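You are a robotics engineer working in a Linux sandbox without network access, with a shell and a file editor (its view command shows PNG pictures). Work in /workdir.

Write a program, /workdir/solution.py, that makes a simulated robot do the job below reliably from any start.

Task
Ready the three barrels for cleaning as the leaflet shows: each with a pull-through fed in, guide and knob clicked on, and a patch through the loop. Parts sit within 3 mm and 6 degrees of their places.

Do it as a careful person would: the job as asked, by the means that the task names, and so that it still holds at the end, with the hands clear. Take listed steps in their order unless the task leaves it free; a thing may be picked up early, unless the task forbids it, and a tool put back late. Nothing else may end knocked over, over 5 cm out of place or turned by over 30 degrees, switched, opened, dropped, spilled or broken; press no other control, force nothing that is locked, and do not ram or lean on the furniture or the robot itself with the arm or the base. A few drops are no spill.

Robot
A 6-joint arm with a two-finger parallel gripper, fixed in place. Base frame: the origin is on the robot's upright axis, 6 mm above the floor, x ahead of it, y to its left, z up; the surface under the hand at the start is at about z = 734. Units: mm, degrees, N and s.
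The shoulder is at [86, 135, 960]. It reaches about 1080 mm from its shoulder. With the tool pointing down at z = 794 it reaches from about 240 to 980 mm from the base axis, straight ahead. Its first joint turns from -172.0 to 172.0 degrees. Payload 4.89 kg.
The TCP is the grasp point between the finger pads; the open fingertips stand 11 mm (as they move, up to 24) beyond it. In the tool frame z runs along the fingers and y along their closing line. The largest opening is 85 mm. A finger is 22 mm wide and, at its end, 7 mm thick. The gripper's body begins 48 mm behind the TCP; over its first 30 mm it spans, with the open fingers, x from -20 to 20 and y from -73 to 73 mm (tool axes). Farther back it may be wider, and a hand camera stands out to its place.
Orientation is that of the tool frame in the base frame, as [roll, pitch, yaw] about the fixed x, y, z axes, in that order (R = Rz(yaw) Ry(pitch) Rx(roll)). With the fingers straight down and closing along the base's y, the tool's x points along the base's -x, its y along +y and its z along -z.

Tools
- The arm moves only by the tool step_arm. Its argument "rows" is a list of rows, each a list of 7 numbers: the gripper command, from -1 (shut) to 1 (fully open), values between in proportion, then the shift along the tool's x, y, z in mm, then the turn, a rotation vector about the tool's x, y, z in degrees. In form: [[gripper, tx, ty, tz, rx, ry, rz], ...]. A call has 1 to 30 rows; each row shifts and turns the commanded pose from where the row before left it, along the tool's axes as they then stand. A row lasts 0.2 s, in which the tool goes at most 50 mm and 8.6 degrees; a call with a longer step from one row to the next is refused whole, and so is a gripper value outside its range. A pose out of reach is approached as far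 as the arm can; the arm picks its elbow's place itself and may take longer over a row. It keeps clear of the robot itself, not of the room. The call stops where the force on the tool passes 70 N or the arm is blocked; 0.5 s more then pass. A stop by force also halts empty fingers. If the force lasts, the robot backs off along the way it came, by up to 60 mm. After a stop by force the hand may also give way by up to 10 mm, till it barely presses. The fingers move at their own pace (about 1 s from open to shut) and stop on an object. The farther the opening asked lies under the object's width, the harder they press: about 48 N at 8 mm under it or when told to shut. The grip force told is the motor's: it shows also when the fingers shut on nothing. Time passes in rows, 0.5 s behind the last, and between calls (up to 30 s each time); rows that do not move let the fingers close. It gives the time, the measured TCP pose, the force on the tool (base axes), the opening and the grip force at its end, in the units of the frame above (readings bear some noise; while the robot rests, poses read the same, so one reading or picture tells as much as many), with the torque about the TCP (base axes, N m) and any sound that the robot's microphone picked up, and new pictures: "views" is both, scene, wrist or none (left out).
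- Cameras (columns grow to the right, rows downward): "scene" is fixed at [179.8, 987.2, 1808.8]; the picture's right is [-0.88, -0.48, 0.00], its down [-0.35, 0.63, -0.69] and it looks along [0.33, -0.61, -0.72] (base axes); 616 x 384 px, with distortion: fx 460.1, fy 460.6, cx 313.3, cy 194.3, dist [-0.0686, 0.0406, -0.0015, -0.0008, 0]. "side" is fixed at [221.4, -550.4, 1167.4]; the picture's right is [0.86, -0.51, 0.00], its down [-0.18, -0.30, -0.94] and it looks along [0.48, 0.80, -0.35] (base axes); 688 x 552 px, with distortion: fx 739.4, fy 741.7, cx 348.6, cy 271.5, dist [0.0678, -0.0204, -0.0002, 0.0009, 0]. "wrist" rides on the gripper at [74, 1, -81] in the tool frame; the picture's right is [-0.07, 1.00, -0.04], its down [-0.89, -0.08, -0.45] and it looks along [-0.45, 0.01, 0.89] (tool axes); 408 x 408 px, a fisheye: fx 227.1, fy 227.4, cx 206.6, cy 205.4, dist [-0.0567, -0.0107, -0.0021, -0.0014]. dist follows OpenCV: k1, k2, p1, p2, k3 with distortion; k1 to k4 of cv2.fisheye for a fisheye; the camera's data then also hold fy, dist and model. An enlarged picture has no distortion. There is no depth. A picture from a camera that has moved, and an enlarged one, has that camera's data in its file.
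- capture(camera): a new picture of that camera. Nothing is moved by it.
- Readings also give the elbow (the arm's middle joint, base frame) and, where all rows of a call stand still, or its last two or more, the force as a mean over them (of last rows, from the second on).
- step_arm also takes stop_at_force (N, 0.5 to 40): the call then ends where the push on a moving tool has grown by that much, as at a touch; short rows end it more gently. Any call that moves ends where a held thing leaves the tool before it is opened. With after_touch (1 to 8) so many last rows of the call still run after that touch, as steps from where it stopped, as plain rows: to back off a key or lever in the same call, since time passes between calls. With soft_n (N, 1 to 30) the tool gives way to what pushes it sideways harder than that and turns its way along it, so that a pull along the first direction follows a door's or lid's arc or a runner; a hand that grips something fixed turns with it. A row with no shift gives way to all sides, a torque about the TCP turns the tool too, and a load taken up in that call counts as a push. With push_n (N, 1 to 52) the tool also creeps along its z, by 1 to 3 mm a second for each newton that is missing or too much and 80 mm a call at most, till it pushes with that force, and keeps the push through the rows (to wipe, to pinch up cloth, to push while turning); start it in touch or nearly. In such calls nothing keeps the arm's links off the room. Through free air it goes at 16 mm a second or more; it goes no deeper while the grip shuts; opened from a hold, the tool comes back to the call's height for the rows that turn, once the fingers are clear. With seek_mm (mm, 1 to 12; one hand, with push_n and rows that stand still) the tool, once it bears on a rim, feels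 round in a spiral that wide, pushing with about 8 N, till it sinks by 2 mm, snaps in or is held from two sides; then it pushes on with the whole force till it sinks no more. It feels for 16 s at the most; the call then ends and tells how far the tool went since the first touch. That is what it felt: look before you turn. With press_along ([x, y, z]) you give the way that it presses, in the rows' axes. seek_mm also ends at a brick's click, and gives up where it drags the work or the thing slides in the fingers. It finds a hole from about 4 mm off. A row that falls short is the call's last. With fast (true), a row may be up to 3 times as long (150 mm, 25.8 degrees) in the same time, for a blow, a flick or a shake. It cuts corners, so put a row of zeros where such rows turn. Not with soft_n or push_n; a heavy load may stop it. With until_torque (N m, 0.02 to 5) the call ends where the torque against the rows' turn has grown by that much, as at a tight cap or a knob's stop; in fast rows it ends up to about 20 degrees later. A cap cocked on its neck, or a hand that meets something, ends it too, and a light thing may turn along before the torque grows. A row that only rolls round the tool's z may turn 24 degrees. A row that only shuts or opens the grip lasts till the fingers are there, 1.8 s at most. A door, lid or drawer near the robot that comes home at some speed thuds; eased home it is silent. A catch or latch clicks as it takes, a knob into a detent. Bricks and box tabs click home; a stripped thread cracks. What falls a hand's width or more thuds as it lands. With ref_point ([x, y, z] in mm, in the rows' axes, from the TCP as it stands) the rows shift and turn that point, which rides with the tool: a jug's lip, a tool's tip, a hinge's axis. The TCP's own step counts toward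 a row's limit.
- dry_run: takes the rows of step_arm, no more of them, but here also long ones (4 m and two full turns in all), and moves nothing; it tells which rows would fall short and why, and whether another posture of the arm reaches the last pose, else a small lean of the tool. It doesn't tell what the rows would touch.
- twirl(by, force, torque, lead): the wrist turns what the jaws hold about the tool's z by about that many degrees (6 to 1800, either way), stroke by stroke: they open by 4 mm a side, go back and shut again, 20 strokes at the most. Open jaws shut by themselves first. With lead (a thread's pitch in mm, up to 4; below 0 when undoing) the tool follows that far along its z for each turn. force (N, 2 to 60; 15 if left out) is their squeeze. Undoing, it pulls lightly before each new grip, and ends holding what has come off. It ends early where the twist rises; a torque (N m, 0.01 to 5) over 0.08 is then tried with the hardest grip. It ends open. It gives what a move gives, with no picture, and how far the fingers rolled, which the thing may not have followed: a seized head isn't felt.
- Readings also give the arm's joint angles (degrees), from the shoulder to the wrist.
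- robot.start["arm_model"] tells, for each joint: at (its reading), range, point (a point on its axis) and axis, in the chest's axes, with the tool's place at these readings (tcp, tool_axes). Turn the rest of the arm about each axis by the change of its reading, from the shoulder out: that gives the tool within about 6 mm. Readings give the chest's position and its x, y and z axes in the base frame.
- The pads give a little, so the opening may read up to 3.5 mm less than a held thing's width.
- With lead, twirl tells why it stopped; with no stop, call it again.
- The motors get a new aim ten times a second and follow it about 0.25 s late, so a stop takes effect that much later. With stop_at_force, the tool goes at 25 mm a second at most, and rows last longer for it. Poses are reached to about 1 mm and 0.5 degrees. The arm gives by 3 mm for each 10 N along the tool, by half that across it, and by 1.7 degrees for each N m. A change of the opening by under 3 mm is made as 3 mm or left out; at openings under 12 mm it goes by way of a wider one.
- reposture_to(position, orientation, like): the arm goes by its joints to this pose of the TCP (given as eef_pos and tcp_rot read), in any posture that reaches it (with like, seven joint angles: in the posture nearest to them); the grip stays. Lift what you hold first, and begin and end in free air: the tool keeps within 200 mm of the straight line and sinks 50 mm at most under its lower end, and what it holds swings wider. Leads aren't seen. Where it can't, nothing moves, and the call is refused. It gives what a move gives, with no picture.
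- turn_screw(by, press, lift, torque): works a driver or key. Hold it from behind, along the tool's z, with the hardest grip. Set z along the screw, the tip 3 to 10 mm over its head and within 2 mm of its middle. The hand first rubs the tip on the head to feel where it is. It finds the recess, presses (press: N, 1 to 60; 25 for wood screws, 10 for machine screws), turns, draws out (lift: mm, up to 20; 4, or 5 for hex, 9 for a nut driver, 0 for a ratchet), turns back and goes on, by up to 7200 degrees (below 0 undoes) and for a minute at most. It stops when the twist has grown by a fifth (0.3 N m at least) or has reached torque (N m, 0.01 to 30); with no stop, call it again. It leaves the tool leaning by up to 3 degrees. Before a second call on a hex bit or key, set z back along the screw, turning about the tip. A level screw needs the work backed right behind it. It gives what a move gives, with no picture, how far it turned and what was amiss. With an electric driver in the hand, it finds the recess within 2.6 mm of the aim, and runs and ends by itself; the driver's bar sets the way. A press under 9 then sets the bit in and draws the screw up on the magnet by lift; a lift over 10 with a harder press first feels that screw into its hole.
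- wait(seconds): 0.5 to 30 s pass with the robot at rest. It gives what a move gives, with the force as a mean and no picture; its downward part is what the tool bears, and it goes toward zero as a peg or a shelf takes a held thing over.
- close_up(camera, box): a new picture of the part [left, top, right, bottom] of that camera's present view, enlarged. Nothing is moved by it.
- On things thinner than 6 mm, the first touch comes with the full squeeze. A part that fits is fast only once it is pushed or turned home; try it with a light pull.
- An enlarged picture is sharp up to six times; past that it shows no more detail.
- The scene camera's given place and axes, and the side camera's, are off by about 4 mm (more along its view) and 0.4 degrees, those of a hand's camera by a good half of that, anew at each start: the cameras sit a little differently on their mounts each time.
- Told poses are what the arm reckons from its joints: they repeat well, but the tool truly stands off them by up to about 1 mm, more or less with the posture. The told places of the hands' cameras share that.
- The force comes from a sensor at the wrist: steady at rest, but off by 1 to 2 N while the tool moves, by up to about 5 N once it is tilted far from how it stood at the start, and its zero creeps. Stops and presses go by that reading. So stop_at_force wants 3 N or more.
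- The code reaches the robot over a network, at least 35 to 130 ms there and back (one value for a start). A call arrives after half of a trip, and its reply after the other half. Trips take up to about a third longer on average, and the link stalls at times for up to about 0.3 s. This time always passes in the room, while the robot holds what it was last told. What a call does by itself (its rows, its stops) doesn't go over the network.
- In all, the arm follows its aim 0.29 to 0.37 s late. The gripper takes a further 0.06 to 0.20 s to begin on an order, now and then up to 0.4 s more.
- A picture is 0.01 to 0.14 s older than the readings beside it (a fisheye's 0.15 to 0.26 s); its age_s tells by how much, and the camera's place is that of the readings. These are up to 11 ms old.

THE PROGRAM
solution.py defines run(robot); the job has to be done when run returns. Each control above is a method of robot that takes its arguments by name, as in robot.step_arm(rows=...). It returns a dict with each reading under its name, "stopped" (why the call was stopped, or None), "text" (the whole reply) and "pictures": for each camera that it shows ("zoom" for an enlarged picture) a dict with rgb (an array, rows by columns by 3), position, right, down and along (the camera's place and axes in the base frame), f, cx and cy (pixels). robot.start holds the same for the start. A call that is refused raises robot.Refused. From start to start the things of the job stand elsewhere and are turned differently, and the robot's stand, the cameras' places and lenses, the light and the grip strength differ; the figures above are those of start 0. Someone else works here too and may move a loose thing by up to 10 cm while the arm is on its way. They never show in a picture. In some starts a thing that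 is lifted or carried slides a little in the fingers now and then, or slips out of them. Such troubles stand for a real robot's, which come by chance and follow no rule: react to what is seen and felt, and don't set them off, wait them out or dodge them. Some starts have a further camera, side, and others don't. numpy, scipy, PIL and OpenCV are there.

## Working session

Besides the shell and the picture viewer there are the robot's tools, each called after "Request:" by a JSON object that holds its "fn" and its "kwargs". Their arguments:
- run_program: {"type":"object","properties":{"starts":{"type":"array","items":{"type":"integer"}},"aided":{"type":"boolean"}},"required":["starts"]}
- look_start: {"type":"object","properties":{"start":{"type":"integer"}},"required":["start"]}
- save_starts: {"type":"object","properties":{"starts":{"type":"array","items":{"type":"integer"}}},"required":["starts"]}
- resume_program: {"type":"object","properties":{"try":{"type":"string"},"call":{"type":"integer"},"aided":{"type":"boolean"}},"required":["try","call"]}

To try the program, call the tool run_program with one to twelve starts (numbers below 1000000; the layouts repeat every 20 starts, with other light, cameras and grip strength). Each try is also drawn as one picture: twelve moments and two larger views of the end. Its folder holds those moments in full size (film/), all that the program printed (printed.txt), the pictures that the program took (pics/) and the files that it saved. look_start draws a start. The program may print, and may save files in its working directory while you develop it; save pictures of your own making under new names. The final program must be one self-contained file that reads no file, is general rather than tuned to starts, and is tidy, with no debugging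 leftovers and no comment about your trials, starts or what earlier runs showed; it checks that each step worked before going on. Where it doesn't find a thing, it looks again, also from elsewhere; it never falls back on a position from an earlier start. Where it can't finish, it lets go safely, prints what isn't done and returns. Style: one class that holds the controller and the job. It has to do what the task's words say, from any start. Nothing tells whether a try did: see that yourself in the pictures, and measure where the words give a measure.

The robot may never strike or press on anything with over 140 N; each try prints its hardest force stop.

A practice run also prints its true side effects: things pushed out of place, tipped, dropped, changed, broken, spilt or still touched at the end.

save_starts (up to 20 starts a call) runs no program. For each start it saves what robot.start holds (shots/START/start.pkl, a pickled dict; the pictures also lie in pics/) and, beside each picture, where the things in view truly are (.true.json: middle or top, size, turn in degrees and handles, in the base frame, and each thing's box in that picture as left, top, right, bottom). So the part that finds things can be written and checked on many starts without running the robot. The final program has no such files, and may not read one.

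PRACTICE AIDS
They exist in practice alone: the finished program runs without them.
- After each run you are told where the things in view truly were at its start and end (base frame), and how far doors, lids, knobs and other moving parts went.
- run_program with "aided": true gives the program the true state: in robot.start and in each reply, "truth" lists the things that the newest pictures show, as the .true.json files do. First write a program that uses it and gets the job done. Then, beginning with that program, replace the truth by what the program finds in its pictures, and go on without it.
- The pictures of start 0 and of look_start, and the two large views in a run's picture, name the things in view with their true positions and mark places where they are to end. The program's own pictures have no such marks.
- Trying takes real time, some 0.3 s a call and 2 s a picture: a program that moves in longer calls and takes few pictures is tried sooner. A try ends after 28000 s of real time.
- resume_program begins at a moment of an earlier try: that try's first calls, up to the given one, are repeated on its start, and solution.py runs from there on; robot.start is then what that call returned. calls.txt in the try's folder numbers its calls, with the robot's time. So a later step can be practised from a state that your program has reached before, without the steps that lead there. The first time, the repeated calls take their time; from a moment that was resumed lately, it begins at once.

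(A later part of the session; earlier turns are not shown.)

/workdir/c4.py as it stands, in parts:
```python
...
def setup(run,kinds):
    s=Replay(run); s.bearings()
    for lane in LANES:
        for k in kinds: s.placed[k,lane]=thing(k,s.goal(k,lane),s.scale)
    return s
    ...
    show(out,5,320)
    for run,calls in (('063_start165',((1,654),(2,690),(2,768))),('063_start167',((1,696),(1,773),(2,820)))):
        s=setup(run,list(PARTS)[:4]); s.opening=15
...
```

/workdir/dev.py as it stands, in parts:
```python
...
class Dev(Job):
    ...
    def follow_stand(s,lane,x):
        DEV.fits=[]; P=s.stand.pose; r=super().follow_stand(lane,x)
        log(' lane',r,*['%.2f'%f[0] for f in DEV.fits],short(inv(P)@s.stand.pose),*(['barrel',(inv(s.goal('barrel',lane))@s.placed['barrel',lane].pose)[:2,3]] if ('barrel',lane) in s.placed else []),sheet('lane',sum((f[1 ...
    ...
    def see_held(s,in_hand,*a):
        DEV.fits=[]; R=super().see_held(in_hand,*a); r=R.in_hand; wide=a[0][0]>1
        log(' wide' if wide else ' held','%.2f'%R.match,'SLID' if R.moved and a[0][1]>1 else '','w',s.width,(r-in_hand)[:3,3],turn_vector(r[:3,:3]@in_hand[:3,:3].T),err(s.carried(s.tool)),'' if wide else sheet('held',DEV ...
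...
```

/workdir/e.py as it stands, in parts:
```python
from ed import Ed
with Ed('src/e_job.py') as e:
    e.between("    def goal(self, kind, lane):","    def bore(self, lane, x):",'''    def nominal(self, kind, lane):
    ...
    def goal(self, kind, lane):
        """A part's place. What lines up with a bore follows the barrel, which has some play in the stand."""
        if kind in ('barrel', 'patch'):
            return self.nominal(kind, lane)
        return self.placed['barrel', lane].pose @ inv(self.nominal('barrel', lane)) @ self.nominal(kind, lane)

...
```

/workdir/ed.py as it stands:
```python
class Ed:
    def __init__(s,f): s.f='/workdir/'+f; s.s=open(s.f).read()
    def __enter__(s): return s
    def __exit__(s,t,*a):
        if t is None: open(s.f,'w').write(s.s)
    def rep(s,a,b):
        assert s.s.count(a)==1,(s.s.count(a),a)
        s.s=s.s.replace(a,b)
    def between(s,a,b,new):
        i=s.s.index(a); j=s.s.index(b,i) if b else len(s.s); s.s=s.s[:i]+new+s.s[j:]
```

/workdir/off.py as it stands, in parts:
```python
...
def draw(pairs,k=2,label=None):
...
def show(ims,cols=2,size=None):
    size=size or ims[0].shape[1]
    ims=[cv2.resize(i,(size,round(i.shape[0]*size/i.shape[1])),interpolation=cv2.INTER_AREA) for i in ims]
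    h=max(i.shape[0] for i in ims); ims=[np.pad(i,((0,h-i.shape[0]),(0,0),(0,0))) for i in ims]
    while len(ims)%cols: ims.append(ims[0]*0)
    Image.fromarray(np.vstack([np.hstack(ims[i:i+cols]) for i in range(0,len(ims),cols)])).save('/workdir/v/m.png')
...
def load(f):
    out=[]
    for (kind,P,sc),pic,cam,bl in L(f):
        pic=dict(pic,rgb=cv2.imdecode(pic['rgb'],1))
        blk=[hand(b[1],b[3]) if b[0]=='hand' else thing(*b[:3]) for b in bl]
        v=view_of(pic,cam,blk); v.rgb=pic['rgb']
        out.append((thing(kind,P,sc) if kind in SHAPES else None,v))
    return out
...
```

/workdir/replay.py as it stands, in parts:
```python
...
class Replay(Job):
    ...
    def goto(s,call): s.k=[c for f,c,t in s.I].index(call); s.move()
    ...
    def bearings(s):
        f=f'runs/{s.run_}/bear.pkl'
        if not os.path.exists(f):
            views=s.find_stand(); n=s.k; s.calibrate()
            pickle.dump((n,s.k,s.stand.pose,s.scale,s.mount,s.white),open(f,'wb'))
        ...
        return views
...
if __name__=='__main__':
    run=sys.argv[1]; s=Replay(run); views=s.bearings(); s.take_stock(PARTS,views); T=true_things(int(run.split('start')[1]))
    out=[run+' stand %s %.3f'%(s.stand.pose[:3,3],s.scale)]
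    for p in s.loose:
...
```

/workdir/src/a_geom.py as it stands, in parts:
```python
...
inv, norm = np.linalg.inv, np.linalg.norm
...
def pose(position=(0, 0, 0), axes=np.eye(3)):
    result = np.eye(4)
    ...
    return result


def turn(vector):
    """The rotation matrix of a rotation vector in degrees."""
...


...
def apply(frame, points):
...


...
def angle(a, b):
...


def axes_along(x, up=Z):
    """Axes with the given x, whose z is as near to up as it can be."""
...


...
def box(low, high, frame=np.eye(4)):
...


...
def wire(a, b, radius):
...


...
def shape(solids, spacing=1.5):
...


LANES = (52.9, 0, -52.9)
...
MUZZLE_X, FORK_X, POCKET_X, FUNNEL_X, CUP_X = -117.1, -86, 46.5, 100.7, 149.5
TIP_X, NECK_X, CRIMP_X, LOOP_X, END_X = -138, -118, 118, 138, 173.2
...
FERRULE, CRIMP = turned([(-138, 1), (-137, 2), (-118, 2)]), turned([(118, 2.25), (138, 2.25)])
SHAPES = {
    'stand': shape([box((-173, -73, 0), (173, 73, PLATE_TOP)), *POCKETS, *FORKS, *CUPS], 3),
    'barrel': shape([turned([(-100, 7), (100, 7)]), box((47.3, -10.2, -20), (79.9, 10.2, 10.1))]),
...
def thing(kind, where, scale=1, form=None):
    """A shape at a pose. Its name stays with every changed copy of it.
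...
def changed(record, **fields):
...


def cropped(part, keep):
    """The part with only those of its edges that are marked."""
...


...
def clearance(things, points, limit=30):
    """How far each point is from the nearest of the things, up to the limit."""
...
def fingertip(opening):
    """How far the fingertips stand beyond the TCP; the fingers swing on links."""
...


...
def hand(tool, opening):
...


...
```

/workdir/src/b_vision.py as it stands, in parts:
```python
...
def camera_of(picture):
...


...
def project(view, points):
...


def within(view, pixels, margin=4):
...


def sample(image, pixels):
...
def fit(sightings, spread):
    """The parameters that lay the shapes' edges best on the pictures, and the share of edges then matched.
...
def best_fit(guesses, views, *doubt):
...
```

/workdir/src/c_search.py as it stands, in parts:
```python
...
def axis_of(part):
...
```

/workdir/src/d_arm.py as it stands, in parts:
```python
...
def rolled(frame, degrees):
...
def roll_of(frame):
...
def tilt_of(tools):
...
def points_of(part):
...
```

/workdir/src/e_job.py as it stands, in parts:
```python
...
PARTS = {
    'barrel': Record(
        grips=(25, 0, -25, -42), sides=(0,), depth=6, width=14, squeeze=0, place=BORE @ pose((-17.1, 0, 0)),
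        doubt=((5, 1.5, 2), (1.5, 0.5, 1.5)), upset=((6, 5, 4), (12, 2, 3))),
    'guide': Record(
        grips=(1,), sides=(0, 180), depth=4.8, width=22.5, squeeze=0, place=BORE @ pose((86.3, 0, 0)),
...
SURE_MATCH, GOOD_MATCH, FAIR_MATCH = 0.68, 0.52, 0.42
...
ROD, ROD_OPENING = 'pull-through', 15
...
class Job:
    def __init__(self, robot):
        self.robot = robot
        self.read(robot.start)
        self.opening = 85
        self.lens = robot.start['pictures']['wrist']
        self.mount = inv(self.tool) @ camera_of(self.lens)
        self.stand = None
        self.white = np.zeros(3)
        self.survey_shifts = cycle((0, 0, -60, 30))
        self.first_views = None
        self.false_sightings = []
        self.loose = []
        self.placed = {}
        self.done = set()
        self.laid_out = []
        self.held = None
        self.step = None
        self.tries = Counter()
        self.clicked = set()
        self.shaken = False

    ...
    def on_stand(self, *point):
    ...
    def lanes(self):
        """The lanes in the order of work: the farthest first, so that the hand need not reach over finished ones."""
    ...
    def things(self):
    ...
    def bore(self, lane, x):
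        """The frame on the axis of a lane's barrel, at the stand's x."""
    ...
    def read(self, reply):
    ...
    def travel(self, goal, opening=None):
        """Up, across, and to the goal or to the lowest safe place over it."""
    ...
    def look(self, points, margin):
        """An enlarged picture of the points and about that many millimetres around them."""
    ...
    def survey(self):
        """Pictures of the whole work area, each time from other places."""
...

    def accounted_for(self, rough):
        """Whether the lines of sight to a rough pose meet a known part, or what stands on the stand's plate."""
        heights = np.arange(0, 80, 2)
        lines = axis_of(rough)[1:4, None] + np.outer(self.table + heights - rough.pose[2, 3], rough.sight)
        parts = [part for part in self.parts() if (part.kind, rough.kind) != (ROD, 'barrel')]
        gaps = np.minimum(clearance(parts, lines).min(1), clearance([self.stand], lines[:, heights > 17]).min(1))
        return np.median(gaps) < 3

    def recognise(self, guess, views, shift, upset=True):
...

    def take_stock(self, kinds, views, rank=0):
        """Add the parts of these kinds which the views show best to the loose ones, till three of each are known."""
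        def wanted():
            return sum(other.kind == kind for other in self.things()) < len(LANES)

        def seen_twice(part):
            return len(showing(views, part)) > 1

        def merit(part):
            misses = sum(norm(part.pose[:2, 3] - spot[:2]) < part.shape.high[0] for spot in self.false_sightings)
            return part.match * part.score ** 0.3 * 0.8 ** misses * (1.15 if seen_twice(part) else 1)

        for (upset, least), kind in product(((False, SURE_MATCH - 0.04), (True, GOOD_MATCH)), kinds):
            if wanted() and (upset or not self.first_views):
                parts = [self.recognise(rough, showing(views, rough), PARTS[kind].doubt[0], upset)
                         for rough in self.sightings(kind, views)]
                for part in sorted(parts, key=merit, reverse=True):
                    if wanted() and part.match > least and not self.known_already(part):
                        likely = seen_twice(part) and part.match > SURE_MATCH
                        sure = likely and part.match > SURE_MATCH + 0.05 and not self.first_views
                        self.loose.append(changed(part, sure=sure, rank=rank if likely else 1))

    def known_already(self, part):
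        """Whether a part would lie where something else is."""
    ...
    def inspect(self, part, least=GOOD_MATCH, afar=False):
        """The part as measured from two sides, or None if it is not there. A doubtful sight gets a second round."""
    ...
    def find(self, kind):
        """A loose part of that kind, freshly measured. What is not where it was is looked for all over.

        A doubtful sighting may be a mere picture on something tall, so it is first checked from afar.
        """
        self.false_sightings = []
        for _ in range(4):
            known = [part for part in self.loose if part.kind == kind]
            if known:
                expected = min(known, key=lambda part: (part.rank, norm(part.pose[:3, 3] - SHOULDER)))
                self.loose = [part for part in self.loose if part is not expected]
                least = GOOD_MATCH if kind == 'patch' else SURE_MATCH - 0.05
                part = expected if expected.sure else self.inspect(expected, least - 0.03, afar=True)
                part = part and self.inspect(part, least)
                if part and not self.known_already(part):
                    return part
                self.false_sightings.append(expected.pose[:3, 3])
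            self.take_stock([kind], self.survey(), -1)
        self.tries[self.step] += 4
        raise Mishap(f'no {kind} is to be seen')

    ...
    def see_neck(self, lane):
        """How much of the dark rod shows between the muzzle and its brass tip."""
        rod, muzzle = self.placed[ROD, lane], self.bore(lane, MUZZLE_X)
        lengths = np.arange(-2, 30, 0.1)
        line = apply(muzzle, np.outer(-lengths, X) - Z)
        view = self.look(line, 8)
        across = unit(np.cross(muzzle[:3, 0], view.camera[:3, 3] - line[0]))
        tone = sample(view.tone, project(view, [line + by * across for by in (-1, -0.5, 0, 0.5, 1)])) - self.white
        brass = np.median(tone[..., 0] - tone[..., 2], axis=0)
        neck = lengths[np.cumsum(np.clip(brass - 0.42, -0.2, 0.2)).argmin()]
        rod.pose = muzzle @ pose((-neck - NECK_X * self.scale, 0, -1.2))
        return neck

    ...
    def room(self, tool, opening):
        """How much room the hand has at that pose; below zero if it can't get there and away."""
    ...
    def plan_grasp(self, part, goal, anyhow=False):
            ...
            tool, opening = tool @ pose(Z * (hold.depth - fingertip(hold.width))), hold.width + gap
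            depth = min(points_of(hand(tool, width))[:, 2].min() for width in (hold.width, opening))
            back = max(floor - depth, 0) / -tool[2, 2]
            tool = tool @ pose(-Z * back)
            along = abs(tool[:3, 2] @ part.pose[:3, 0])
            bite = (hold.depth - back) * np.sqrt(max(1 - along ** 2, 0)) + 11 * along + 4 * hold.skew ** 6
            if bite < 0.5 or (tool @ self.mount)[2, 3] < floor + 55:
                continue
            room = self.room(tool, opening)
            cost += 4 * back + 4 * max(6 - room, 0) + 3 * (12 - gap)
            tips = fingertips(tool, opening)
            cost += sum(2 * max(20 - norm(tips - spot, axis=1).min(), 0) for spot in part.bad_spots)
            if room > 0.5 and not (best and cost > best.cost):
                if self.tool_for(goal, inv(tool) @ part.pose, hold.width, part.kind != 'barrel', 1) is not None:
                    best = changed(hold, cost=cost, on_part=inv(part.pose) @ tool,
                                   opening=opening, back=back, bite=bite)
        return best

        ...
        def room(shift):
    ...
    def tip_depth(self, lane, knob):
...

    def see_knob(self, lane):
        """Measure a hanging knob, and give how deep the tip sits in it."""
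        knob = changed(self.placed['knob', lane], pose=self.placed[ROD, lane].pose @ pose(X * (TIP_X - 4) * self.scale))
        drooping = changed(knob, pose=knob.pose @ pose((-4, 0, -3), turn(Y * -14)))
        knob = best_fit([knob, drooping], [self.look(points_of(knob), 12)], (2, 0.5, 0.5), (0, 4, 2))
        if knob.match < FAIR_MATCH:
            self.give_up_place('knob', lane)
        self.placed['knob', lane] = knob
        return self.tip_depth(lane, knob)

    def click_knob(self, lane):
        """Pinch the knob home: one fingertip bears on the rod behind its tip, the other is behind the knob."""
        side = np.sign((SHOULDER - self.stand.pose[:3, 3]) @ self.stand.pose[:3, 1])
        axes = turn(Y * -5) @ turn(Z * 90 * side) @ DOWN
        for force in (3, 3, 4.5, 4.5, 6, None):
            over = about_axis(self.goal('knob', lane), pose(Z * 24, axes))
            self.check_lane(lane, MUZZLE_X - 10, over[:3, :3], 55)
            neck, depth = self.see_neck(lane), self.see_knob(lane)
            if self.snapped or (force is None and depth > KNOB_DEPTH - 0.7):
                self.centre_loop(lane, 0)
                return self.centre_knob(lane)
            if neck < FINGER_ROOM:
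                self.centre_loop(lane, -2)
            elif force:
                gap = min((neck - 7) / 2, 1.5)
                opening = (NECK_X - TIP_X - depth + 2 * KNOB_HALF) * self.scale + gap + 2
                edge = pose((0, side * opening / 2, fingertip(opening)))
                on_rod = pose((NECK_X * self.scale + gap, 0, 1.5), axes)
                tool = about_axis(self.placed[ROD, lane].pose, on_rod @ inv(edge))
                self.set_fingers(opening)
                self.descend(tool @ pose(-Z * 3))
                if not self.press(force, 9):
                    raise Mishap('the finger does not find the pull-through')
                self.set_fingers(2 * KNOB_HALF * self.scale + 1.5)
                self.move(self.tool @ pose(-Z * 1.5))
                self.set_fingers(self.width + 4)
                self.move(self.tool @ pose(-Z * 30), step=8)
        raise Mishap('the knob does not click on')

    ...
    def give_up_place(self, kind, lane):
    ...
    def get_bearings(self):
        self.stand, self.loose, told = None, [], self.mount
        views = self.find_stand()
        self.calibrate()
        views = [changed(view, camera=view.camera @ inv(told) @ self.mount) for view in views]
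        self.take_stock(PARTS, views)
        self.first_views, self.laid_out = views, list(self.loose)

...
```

View /workdir/v/m.png

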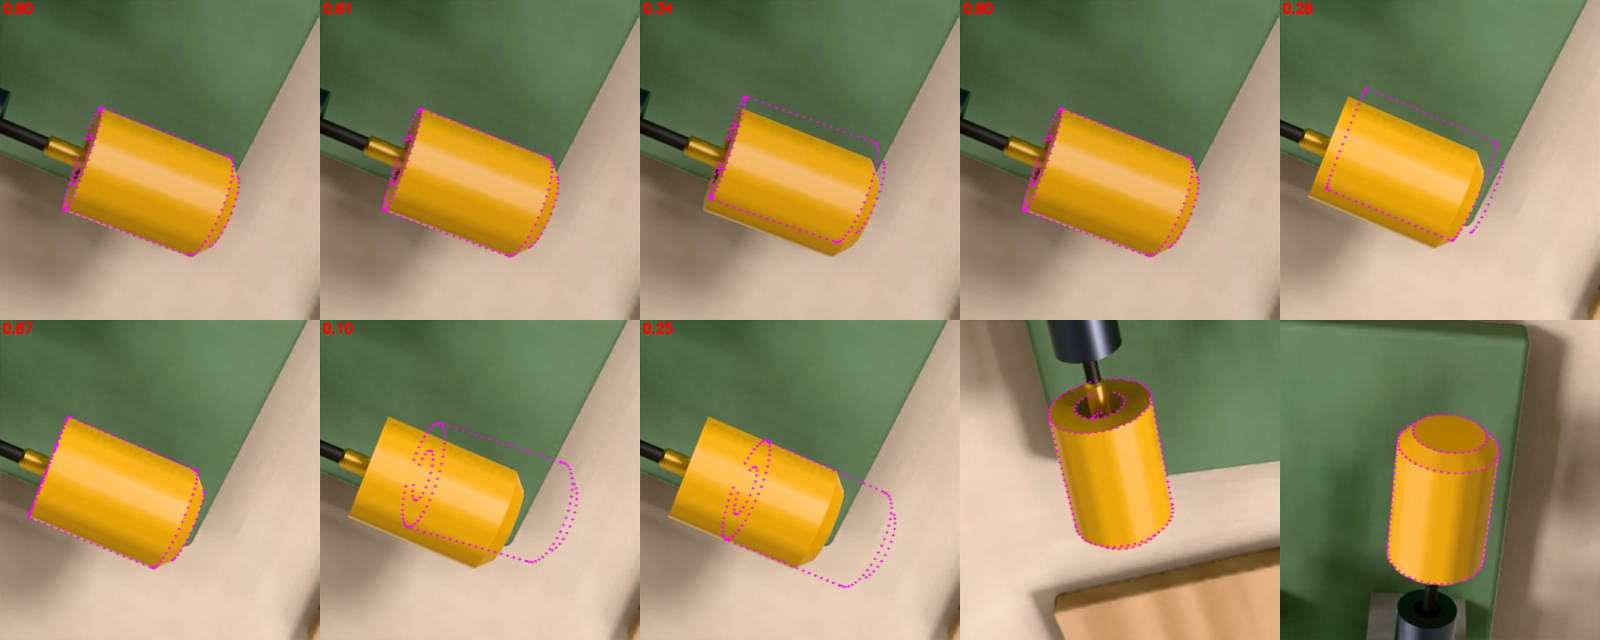

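```bash
cd /workdir && cat > c5.py <<'E'
from c4 import *
out=[]
for run,i,c0,calls in (('063_start165',2,709,(713,716,723,729,735,742,749,756,801,807)),('063_start167',0,667,(671,675,682,688)),('063_start167',1,717,(721,725,732,738,743,749,754,761,807,812))):
    s=setup(run,list(PARTS)[:4]); s.opening=7; lane=s.lanes()[i]; s.goto(c0); s.follow_stand(lane,CUP_X-20); G=s.goal('patch',lane)
    for c in calls:
        s.goto(c); s.width=7.5; up=inv(s.tool)[:3,:3]@Z
        ih=pose(Z*(fingertip(9)-6)-up*17*s.scale,axes_along(up,X)); s.held=changed(thing('patch',G,s.scale),in_hand=ih,grip=17)
        k=s.k; r=s.see_held(ih,(2,2),4); s.k=k; v=s.look(G[:3,3],20); P=s.tool@r.in_hand
        foot=apply(inv(s.stand.pose)@P,-X*25.8*s.scale)-np.array((CUP_X,lane,0))*s.scale
        rod=s.placed[ROD,lane]; piece=cropped(rod,rod.shape.edges[:,0]>117); s.held.in_hand=r.in_hand
        f=best_fit([changed(piece,pose=rolled(s.goal(ROD,lane),q)) for q in range(-60,61,20)],[v],(1.5,1,.5),(12,0,0)); E=inv(s.goal(ROD,lane))@f.pose
        print(c,'%.2f'%r.match,'foot',foot,'tcp',apply(inv(s.stand.pose),s.tool[:3,3])-np.array((CUP_X,lane,0))*s.scale,'lean %.1f tilt %.0f'%(angle(P[:3,0],Z),tilt_of(s.tool)),'loop %.2f'%f.match,E[:3,3],'%.0f'%roll_of(E))
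        if c in (713,716,723,735,756,721,725,732,743,761): out+=draw([(None,v)],1,str(c))
show(out,5,320)
E
python c5.py
```

```text
713 0.75 foot [-0.05  0.59 59.11] tcp [ -1.7   -1.02 120.56] lean 0.8 tilt 5 loop 0.76 [ 0.08 -0.38  0.74] -22
716 0.73 foot [ 0.79 -0.03 39.36] tcp [ -1.31  -1.54 100.85] lean 0.8 tilt 5 loop 0.72 [-0.11 -0.3   0.47] -22
723 0.72 foot [ 1.52  1.44 39.5 ] tcp [ -0.66  -0.14 101.11] lean 0.8 tilt 5 loop 0.73 [0.09 1.43 0.28] -22
729 0.69 foot [-0.83 -1.17 37.85] tcp [-2.98 -2.52 99.36] lean 1.0 tilt 5 loop 0.76 [-0.09  1.19  0.28] -22
735 0.72 foot [-0.13  2.11 39.55] tcp [ -2.14   0.33 101.04] lean 0.7 tilt 5 loop 0.73 [0.28 1.01 0.8 ] -23
742 0.68 foot [ 1.28 -2.23 38.95] tcp [ -0.57  -3.52 100.37] lean 1.2 tilt 5 loop 0.75 [0.08 1.01 0.89] -23
749 0.72 foot [ 3.69  2.03 39.86] tcp [  1.78   0.88 101.26] lean 1.3 tilt 5 loop 0.72 [0.42 1.86 0.3 ] -22
756 0.62 foot [-3.8  -3.15 25.46] tcp [-3.44 -3.43 86.59] lean 3.3 tilt 5 loop 0.71 [-0.67  1.49  0.11] -25
801 0.77 foot [-0.16  0.88 58.34] tcp [ -1.08  -0.06 121.54] lean 0.4 tilt 0 loop 0.74 [-0.99 -1.04  0.62] -23
807 0.85 foot [-1.34 -2.4  20.09] tcp [-0.37 -1.55 82.33] lean 2.3 tilt 0 loop 0.76 [-0.54 -1.04  0.26] -21
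671 0.74 foot [ 3.99 -0.15 58.43] tcp [  0.13   0.93 119.62] lean 3.9 tilt 4 loop 0.67 [ 0.76  0.63 -0.1 ] -22
675 0.76 foot [ 3.48 -1.36 30.18] tcp [-1.15  0.68 91.19] lean 5.2 tilt 5 loop 0.66 [ 0.22  0.69 -0.34] -22
682 0.70 foot [ 2.02 -1.41 31.2 ] tcp [ 1.04 -0.71 92.13] lean 0.9 tilt 5 loop 0.63 [ 0.38  0.42 -0.09] -22
688 0.75 foot [-0.63  0.4  18.65] tcp [-2.45  1.29 79.32] lean 2.0 tilt 5 loop 0.70 [-0.01  0.4   0.05] -13
721 0.62 foot [ 2.29  0.83 56.38] tcp [  1.07  -0.04 117.21] lean 2.1 tilt 1 loop 0.70 [ 0.2  -0.31  0.02] 17
725 0.58 foot [ 3.83  2.46 31.84] tcp [ 0.12 -1.12 92.64] lean 5.4 tilt 5 loop 0.71 [-0.32 -0.86  0.33] 15
732 0.55 foot [ 1.57 -1.   32.24] tcp [ 1.81 -0.79 92.86] lean 1.2 tilt 5 loop 0.71 [-0.74  0.39 -0.15] -49
738 0.59 foot [-0.81 -2.   30.39] tcp [-1.94 -2.94 91.13] lean 1.0 tilt 5 loop 0.69 [0.29 0.55 0.08] -22
743 0.62 foot [ 0.42  3.05 31.77] tcp [-1.57  0.36 92.85] lean 2.6 tilt 6 loop 0.69 [0.03 0.49 0.43] -22
749 0.62 foot [ 6.94  2.36 32.19] tcp [ 1.25 -2.95 92.7 ] lean 8.4 tilt 5 loop 0.71 [0.11 0.21 0.63] -22
754 0.62 foot [ 6.32  4.94 32.28] tcp [ 2.15  0.52 92.9 ] lean 5.7 tilt 6 loop 0.68 [-1.69  1.01  0.19] -53
761 0.69 foot [-2.19 -2.83 18.64] tcp [-2.93 -3.63 79.47] lean 0.6 tilt 5 loop 0.66 [0.52 0.67 0.03] -22
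807 0.61 foot [ 0.79  0.14 57.1 ] tcp [  0.48  -0.31 117.55] lean 1.0 tilt 0 loop 0.65 [-0.37 -0.66  0.54] -23
812 0.75 foot [ 0.55 -1.   18.26] tcp [ 0.92 -0.75 78.45] lean 0.6 tilt 1 loop 0.72 [-0.24 -0.59 -0.02] -21
```

View /workdir/v/m.png

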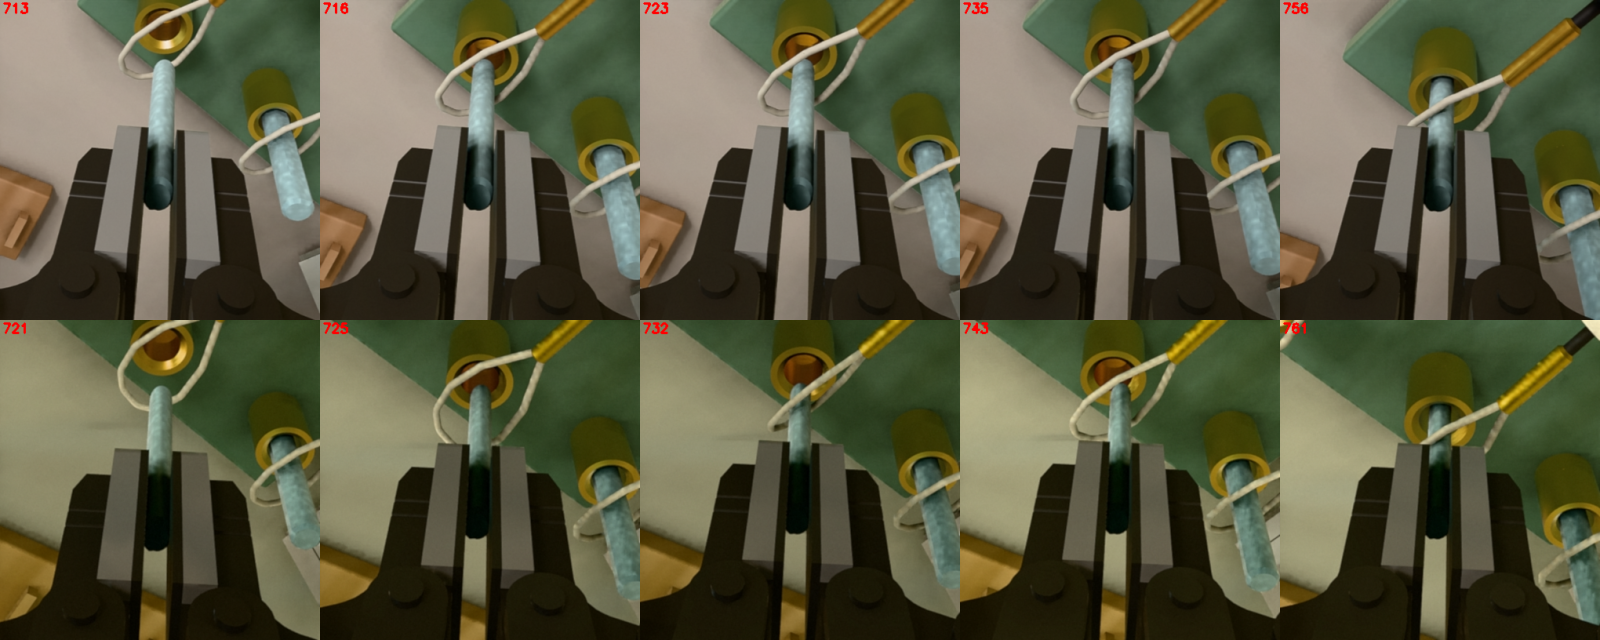

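```bash
cd /workdir && rm -rf src_062_backup && cp -r src src_062_backup && python - <<'E'
from ed import Ed
with Ed('src/a_geom.py') as e:
    e.rep('''SHAPES = {
    'stand':''','''LEAFLET_SLOPE = 60
PANEL_LINES = [wire((x, 12.5, 0.8), (x, 274.5, 0.8), 0.8) for x in np.linspace(-201, 201, 5)]
PANEL_LINES += [wire((-201, y, 0.8), (201, y, 0.8), 0.8) for y in (12.5, 143.5)]
SHAPES = {
    'leaflet': shape([box((-210, 5.5, -3), (210, 302.5, 0)), *PANEL_LINES], 12),
    'stand':''')
E
cat > c6.py <<'E'
from replay import *
out=[]
for run in sorted(os.listdir('runs')):
    if not run.startswith('063'): continue
    s=Replay(run); views=s.bearings(); t=time.time(); R=[]
    def standing(x,y,yaw): return thing('leaflet',pose(s.stand.pose[:3,3]+(x,y,0),turn(Z*(yaw-90))@turn(X*LEAFLET_SLOPE)))
    for g in product((90,135,180),range(-125,126,50),(0,)):
        V_=[v for v in views if within(v,project(v,points_of(standing(*g)))).mean()>0.1]
        by,m=fit(lambda by:[(standing(*(g+by)),v) for v in V_],(18,18,6)); R.append((m,g+by,len(V_)))
    R.sort(key=lambda r:-r[0]); b=R[0]; same=[r for r in R if norm(r[1]-b[1])<4]
    print(run,'%.2f'%b[0],b[1],b[2],len(same),'next %.2f %s'%next((r[0],r[1]) for r in R if norm(r[1]-b[1])>4),'%.1fs'%(time.time()-t))
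    Lf=standing(*b[1]); v=max(views,key=lambda v:within(v,project(v,points_of(Lf))).mean()); out+=draw([(Lf,v)],1)
show(out,4,400)
E
python c6.py
```

```text
063_start157 0.74 [107.91  69.41   4.42] 4 6 next 0.52 [115.73 -30.88   4.55] 3.3s
063_start158 0.74 [110.43  24.45  -8.7 ] 4 3 next 0.71 [105.46  25.02  -8.49] 1.9s
063_start159 0.69 [ 98.62 131.68  -1.09] 3 3 next 0.50 [96.69 31.77 -1.09] 1.7s
063_start160 0.70 [111.69 -50.62  -2.99] 4 4 next 0.52 [ 106.56 -150.89   -2.95] 2.4s
063_start165 0.73 [125.88   9.6   -2.67] 3 2 next 0.73 [119.49  10.71  -2.65] 1.2s
063_start167 0.73 [91.76 15.16 -6.5 ] 4 5 next 0.53 [ 80.58 -84.69  -6.41] 2.1s
063_start170 0.77 [95.54 81.86  3.77] 3 3 next 0.75 [102.12  82.72   3.86] 1.4s
063_start171 0.72 [123.73 119.55  -2.1 ] 3 5 next 0.52 [120.16  19.35  -2.04] 1.7s
063_start181 0.66 [97.41  0.69  1.  ] 4 4 next 0.51 [ 95.44 101.82   1.02] 1.7s
063_start182 0.70 [114.31  56.44  -1.37] 4 1 next 0.70 [107.48  56.12  -1.33] 1.5s
063_start184 0.70 [112.96  47.31   0.59] 4 4 next 0.69 [112.66  51.42   0.82] 1.4s
063_start203 0.77 [123.82 -13.47   6.33] 4 4 next 0.57 [ 134.89 -113.39    6.28] 1.6s
```

View /workdir/v/m.png

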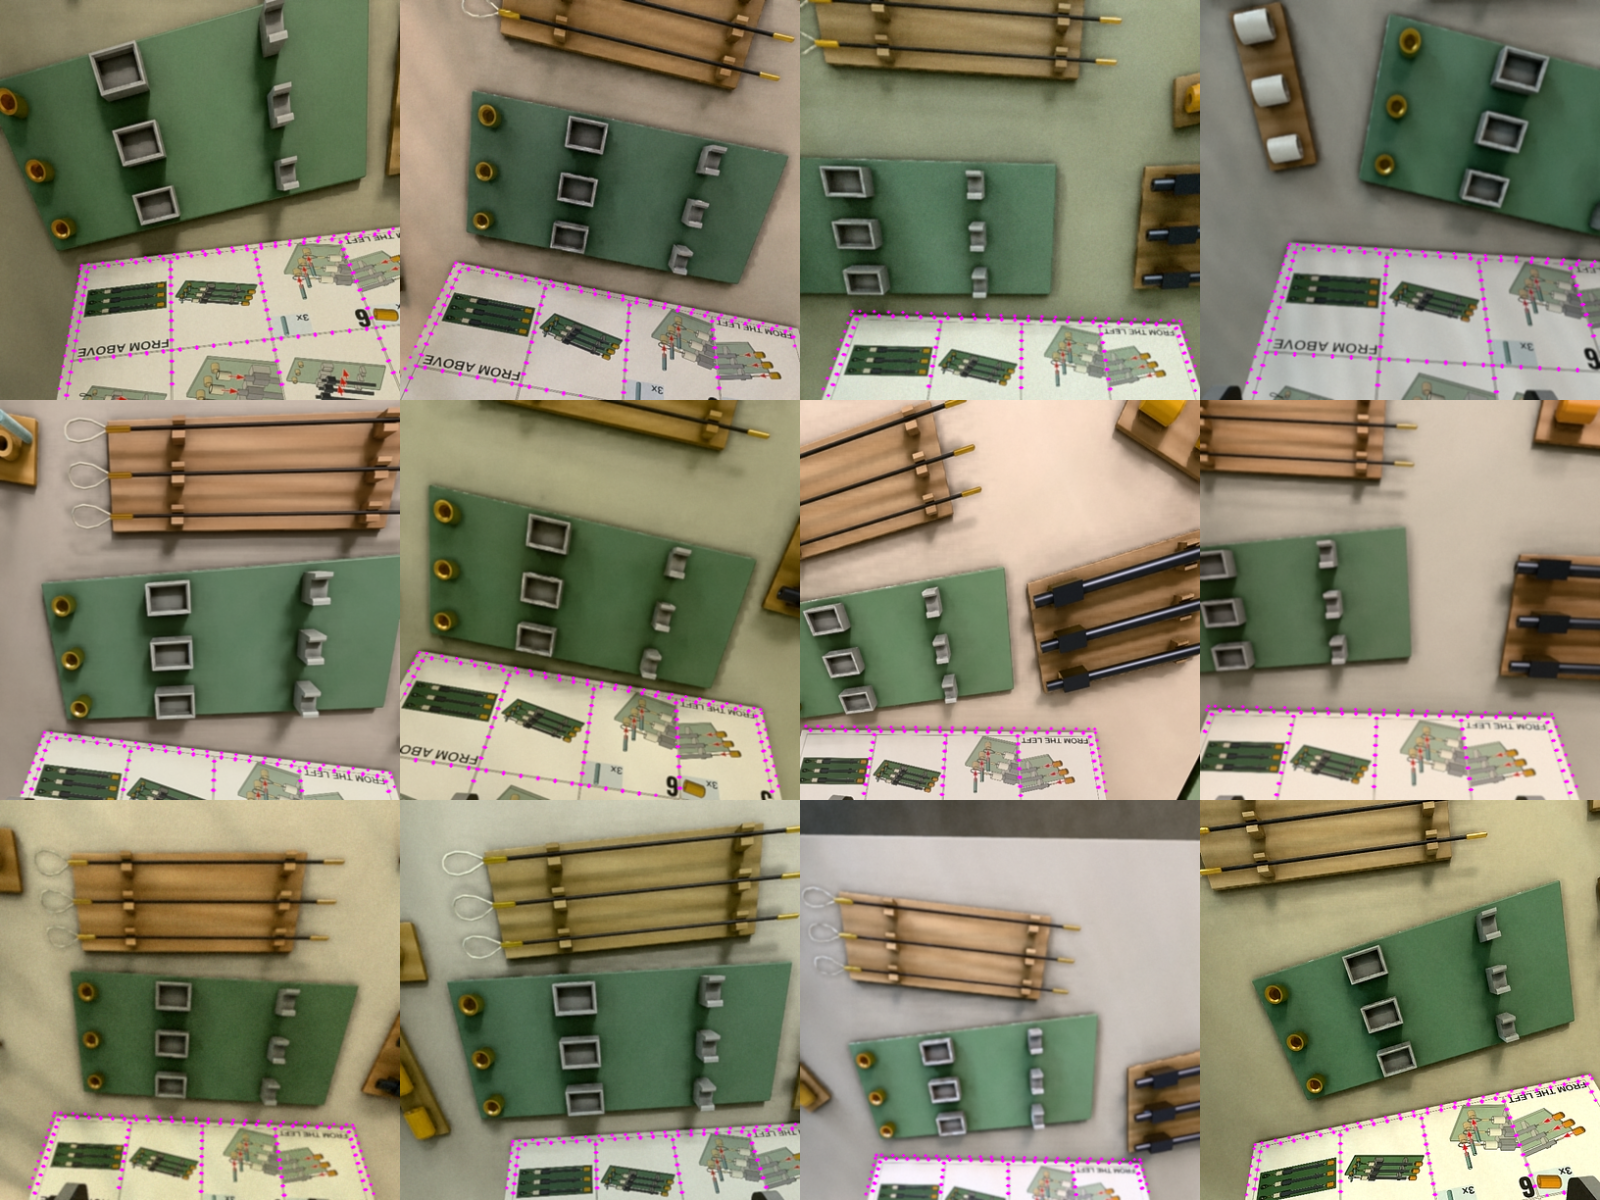

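```bash
cd /workdir && python - <<'E'
from ed import Ed
with Ed('src/e_job.py') as e:
    e.rep('''        self.stand = None
        self.white''','''        self.stand = None
        self.leaflets = []
        self.white''')
    e.rep('''    def accounted_for(self, rough):
        """Whether the lines of sight to a rough pose meet a known part, or what stands on the stand's plate."""
        heights = np.arange(0, 80, 2)
        lines = axis_of(rough)[1:4, None] + np.outer(self.table + heights - rough.pose[2, 3], rough.sight)
        parts = [part for part in self.parts() if (part.kind, rough.kind) != (ROD, 'barrel')]
        gaps = np.minimum(clearance(parts, lines).min(1), clearance([self.stand], lines[:, heights > 17]).min(1))
        return np.median(gaps) < 3
''','''    def find_leaflet(self, views):
        """Look for the leaflet behind the stand, so that its drawings are not taken for parts."""
        def standing(x, y, yaw):
            axes = turn(Z * (yaw - 90)) @ turn(X * LEAFLET_SLOPE)
            return thing('leaflet', pose(self.stand.pose[:3, 3] + (x, y, 0), axes))

        def near(guess):
            points = points_of(standing(*guess))
            useful = [view for view in views if within(view, project(view, points)).mean() > 0.1]
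            by, match = fit(lambda by: [(standing(*(guess + by)), view) for view in useful], (18, 18, 6))
            return changed(standing(*(guess + by)), match=match)

        leaflet = max(map(near, product((90, 135, 180), range(-175, 200, 50), [0])), key=lambda seen: seen.match)
        self.leaflets = [leaflet] if leaflet.match > 0.6 else []

    def accounted_for(self, rough):
        """Whether the lines of sight to a rough pose meet a known part, the stand's fittings or the leaflet."""
        heights = np.arange(0, 260, 2)
        lines = axis_of(rough)[1:4, None] + np.outer(self.table + heights - rough.pose[2, 3], rough.sight)
        parts = [part for part in self.parts() if (part.kind, rough.kind) != (ROD, 'barrel')]
        to_fixtures = clearance([self.stand, *self.leaflets], lines[:, heights > 17]).min(1)
        return np.median(np.minimum(clearance(parts, lines).min(1), to_fixtures)) < 3
''')
    e.rep('''    def take_stock(self, kinds, views, rank=0):
        """Add the parts of these kinds which the views show best to the loose ones, till three of each are known."""
        def wanted():
            return sum(other.kind == kind for other in self.things()) < len(LANES)
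''','''    def take_stock(self, kinds, views, rank=0, doubted=0):
        """Add the parts of these kinds which the views show best to the loose ones, till three of each are known."""
        def wanted():
            return sum(other.kind == kind for other in self.things()) - doubted < len(LANES)
''')
    e.rep('''        A doubtful sighting may be a mere picture on something tall, so it is first checked from afar.
        """
        self.false_sightings = []
''','''        A doubtful sighting may be a mere picture on something tall, so it is first checked from afar. Once the
        fingers have failed three times at each known part, others are looked for.
        """
        self.false_sightings = []
        ranks = [part.rank for part in self.loose if part.kind == kind]
        if min(ranks, default=0) == 3:
            self.take_stock([kind], self.survey(), -1, len(ranks))
''')
    e.rep('''                if part and not self.known_already(part):
                    return part
''','''                in_place = part and expected.sure and norm((part.pose - expected.pose)[:3, 3]) < 3
                if in_place or (part and not self.known_already(part)):
                    return part
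''')
    e.rep('''            room = self.room(tool, opening)
''','''            room = min(self.room(tool, opening), clearance(self.leaflets, points_of(hand(tool, opening))).min() + 4)
''')
    e.rep('''        tone = sample(view.tone, project(view, [line + by * across for by in (-1, -0.5, 0, 0.5, 1)])) - self.white
        brass = np.median(tone[..., 0] - tone[..., 2], axis=0)
        neck = lengths[np.cumsum(np.clip(brass - 0.42, -0.2, 0.2)).argmin()]
''','''        necks = {}
        for aside in range(-2, 3):
            band = [line + (aside + by) * across for by in (-1, -0.5, 0, 0.5, 1)]
            brass = np.median((sample(view.tone, project(view, band)) - self.white) @ (1, 0, -1), axis=0)
            necks[aside] = lengths[np.cumsum(np.clip(brass - 0.42, -0.2, 0.2)).argmin()]
        neck = necks[min(necks, key=lambda aside: necks[aside] + 0.5 * abs(aside))]
''')
    e.rep('''        """How much of the dark rod shows between the muzzle and its brass tip."""''','''        """How much of the dark rod shows between the muzzle and its brass tip. It may lie to one side of the bore."""''')
    e.between('''    def see_knob(self, lane):''','''    def click_knob''','''    def see_knob(self, lane):
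        """Measure a hanging knob, and give how deep the tip sits in it. A poor sight is checked from two more sides."""
        on_tip = self.placed[ROD, lane].pose @ pose(X * (TIP_X - 4) * self.scale)
        level = changed(self.placed['knob', lane], pose=on_tip, sight=Z)
        drooping = changed(level, pose=on_tip @ pose((-4, 0, -3), turn(Y * -14)))
        knob = best_fit([level, drooping], [self.look(points_of(level), 12)], (2, 1.5, 0.5), (0, 4, 2))
        if knob.match < GOOD_MATCH:
            here, opening = self.tool, self.opening
            knob = self.inspect(level, FAIR_MATCH)
            self.travel(here, opening)
        if knob:
            self.placed['knob', lane] = knob
        if not knob or norm((knob.pose - on_tip)[:3, 3]) > 12:
            self.give_up_place('knob', lane)
        return self.tip_depth(lane, knob)

''')
    e.rep('''        self.take_stock(PARTS, views)
        self.first_views''','''        self.find_leaflet(views)
        self.take_stock(PARTS, views)
        self.first_views''')
E
awk 'length>120' src/*.py
sed -i 's/views=s.bearings(); s.take_stock/views=s.bearings(); s.find_leaflet(views); s.take_stock/; s/s.stand.pose\[:3,3\],s.scale)\]/s.stand.pose[:3,3],s.scale)+" leaflet %s"%[round(l.match,2) for l in s.leaflets]]/' replay.py
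cat > c7.py <<'E'
from c4 import *
OLD={}
for f in sorted(glob.glob('src_062_backup/[a-e]_*.py')): exec(open(f).read(),OLD)
def aim(f,P):
    d=json.load(open(f[:-4]+'.json')); l=apply(inv(camera_of(d)),P)
    return norm(l[:2]/l[2]-(203.5-np.array([d['cx'],d['cy']]))/d['f'])*l[2], 204/d['f']*l[2]
for run in sys.argv[1:]:
    s=setup(run,list(PARTS)[:4]); s.opening=55; o=[]
    for i,(f,c,t) in enumerate(s.I):
        if t<450 or t>1080: continue
        for lane in LANES:
            e,h=aim(f,s.on_stand(MUZZLE_X-5,lane/2,30))
            if e<12 and 55<h<95: s.goto(c); s.follow_stand(lane,MUZZLE_X)
            e,h=aim(f,apply(s.bore(lane,MUZZLE_X),(-14,0,-1)))
            if e<4 and h<30:
                s.goto(c); a=OLD['Job'].see_neck(s,lane); kn=s.I[i+1][1]==c+1; da=db=m=0
                if kn:
                    try: da=OLD['Job'].see_knob(s,lane)
                    except Mishap: da=-1; s.placed['knob',lane]=s.loose.pop()
                s.goto(c); b=s.see_neck(lane)
                if kn: db=s.see_knob(lane); m=s.placed['knob',lane].match
                o.append((c,a,b,da,db,m))
    o=np.array(o); print(run,len(o),'min match %.2f'%o[o[:,5]>0,5].min(),'differ:',o[(abs(o[:,1]-o[:,2])>.15)|(abs(o[:,3]-o[:,4])>.25)])
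E
export OMP_NUM_THREADS=1 OPENBLAS_NUM_THREADS=1; ls runs | grep ^063 | xargs -P 2 -n 1 python c7.py 2>&1 | tail -50; ls runs | grep ^063 | xargs -P 2 -n 1 python replay.py | grep -v "sure 1.*err [0-4]$\|knob.*err [0-4]$"
```

```text
    if kn: db=s.see_knob(lane); m=s.placed['knob',lane].match
              ~~~~~~~~~~^^^^^^
  File "/workdir/src/e_job.py", line 885, in see_knob
    self.give_up_place('knob', lane)
    ~~~~~~~~~~~~~~~~~~^^^^^^^^^^^^^^
  File "/workdir/src/e_job.py", line 949, in give_up_place
    raise Mishap(f'the {kind} is not at its place')
off.Mishap: the knob is not at its place
063_start170 86 min match 0.81 differ: [[510.    12.5    7.1   -1.    14.23   0.87]]
Traceback (most recent call last):
  File "/workdir/c7.py", line 21, in <module>
    if kn: db=s.see_knob(lane); m=s.placed['knob',lane].match
              ~~~~~~~~~~^^^^^^
  File "/workdir/src/e_job.py", line 885, in see_knob
    self.give_up_place('knob', lane)
    ~~~~~~~~~~~~~~~~~~^^^^^^^^^^^^^^
  File "/workdir/src/e_job.py", line 949, in give_up_place
    raise Mishap(f'the {kind} is not at its place')
off.Mishap: the knob is not at its place
063_start181 48 min match 0.69 differ: [[491.    12.5    9.1   18.19  14.59   0.87]]
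Traceback (most recent call last):
  File "/workdir/c7.py", line 21, in <module>
    if kn: db=s.see_knob(lane); m=s.placed['knob',lane].match
              ~~~~~~~~~~^^^^^^
  File "/workdir/src/e_job.py", line 885, in see_knob
    self.give_up_place('knob', lane)
    ~~~~~~~~~~~~~~~~~~^^^^^^^^^^^^^^
  File "/workdir/src/e_job.py", line 949, in give_up_place
    raise Mishap(f'the {kind} is not at its place')
off.Mishap: the knob is not at its place
Traceback (most recent call last):
  File "/workdir/c7.py", line 21, in <module>
    if kn: db=s.see_knob(lane); m=s.placed['knob',lane].match
              ~~~~~~~~~~^^^^^^
  File "/workdir/src/e_job.py", line 885, in see_knob
    self.give_up_place('knob', lane)
    ~~~~~~~~~~~~~~~~~~^^^^^^^^^^^^^^
  File "/workdir/src/e_job.py", line 949, in give_up_place
    raise Mishap(f'the {kind} is not at its place')
off.Mishap: the knob is not at its place
Traceback (most recent call last):
  File "/workdir/c7.py", line 21, in <module>
    if kn: db=s.see_knob(lane); m=s.placed['knob',lane].match
              ~~~~~~~~~~^^^^^^
  File "/workdir/src/e_job.py", line 885, in see_knob
    self.give_up_place('knob', lane)
    ~~~~~~~~~~~~~~~~~~^^^^^^^^^^^^^^
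  File "/workdir/src/e_job.py", line 949, in give_up_place
    raise Mishap(f'the {kind} is not at its place')
off.Mishap: the knob is not at its place
063_start158 stand [784.17  48.02 740.46] 0.909 leaflet [np.float64(0.74)]
   barrel [847. 399. 766.] h 25 up 0.00 m 0.72 sc 0.70 sure 0 rank 0 err 3
   patch [ 564. -236.  776.] h 35 up 1.00 m 0.93 sc 1.00 sure 0 rank 1 err 2
   patch [ 586. -215.  776.] h 35 up 1.00 m 0.89 sc 0.83 sure 0 rank 1 err 2 15
063_start157 stand [717.55 204.97 731.82] 1.035 leaflet [np.float64(0.74)]
   patch [ 544. -163.  767.] h 35 up 1.00 m 0.90 sc 0.55 sure 1 rank 0 err 0 15
063_start159 stand [823.32  95.45 744.93] 0.969 leaflet [np.float64(0.69)]
   patch [ 701. -144.  777.] h 32 up 1.00 m 0.79 sc 0.93 sure 1 rank 0 err 2 15
063_start160 stand [752.62 162.86 732.43] 0.974 leaflet [np.float64(0.7)]
   patch [569. -36. 767.] h 35 up 1.00 m 0.82 sc 0.67 sure 1 rank 0 err 1 15
063_start165 stand [843.01 253.66 748.75] 1.028 leaflet [np.float64(0.73)]
   patch [648.   8. 785.] h 36 up 1.00 m 0.91 sc 0.69 sure 1 rank 0 err 0 15
063_start167 stand [791.8  201.08 743.8 ] 0.966 leaflet [np.float64(0.73)]
   guide [842. -74. 761.] h 18 up 0.01 m 0.73 sc 1.00 sure 0 rank 0 err 0
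   patch [549. -98. 777.] h 33 up 1.00 m 0.88 sc 0.75 sure 1 rank 0 err 1 15
063_start170 stand [833.49 283.94 742.65] 0.912 leaflet [np.float64(0.77)]
   patch [701. -14. 774.] h 32 up 1.00 m 0.88 sc 0.44 sure 1 rank 0 err 1 15
063_start171 stand [806.19  86.52 735.29] 0.911 leaflet [np.float64(0.72)]
   patch [ 685. -185.  767.] h 32 up 1.00 m 0.88 sc 0.56 sure 1 rank 0 err 2 15
063_start182 stand [840.58 235.   729.53] 1.056 leaflet [np.float64(0.7)]
   patch [709. -35. 766.] h 36 up 1.00 m 0.81 sc 0.81 sure 1 rank 0 err 1 15
063_start181 stand [815.22 237.65 736.99] 0.936 leaflet [np.float64(0.66)]
   pull-through [683. 220. 758.] h 21 up 0.00 m 0.68 sc 1.00 sure 0 rank 0 err 18
   pull-through [655. 219. 758.] h 21 up 0.00 m 0.66 sc 0.96 sure 0 rank 1 err 17
   pull-through [712. 221. 758.] h 21 up 0.00 m 0.65 sc 0.89 sure 0 rank 1 err 18
   patch [643.  12. 768.] h 31 up 1.00 m 0.79 sc 0.75 sure 1 rank 0 err 3 15
063_start203 stand [792.21 231.16 741.68] 0.920 leaflet [np.float64(0.77)]
   patch [697. -60. 773.] h 31 up 1.00 m 0.85 sc 0.59 sure 1 rank 0 err 2 15
063_start184 stand [859.35 192.84 739.08] 0.914 leaflet [np.float64(0.7)]
   pull-through [712. 175. 759.] h 20 up 0.00 m 0.73 sc 0.83 sure 0 rank 0 err 16
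   pull-through [741. 173. 760.] h 21 up 0.00 m 0.68 sc 0.76 sure 0 rank 1 err 16
   patch [705. -63. 771.] h 32 up 1.00 m 0.79 sc 0.46 sure 1 rank 0 err 1 15
```

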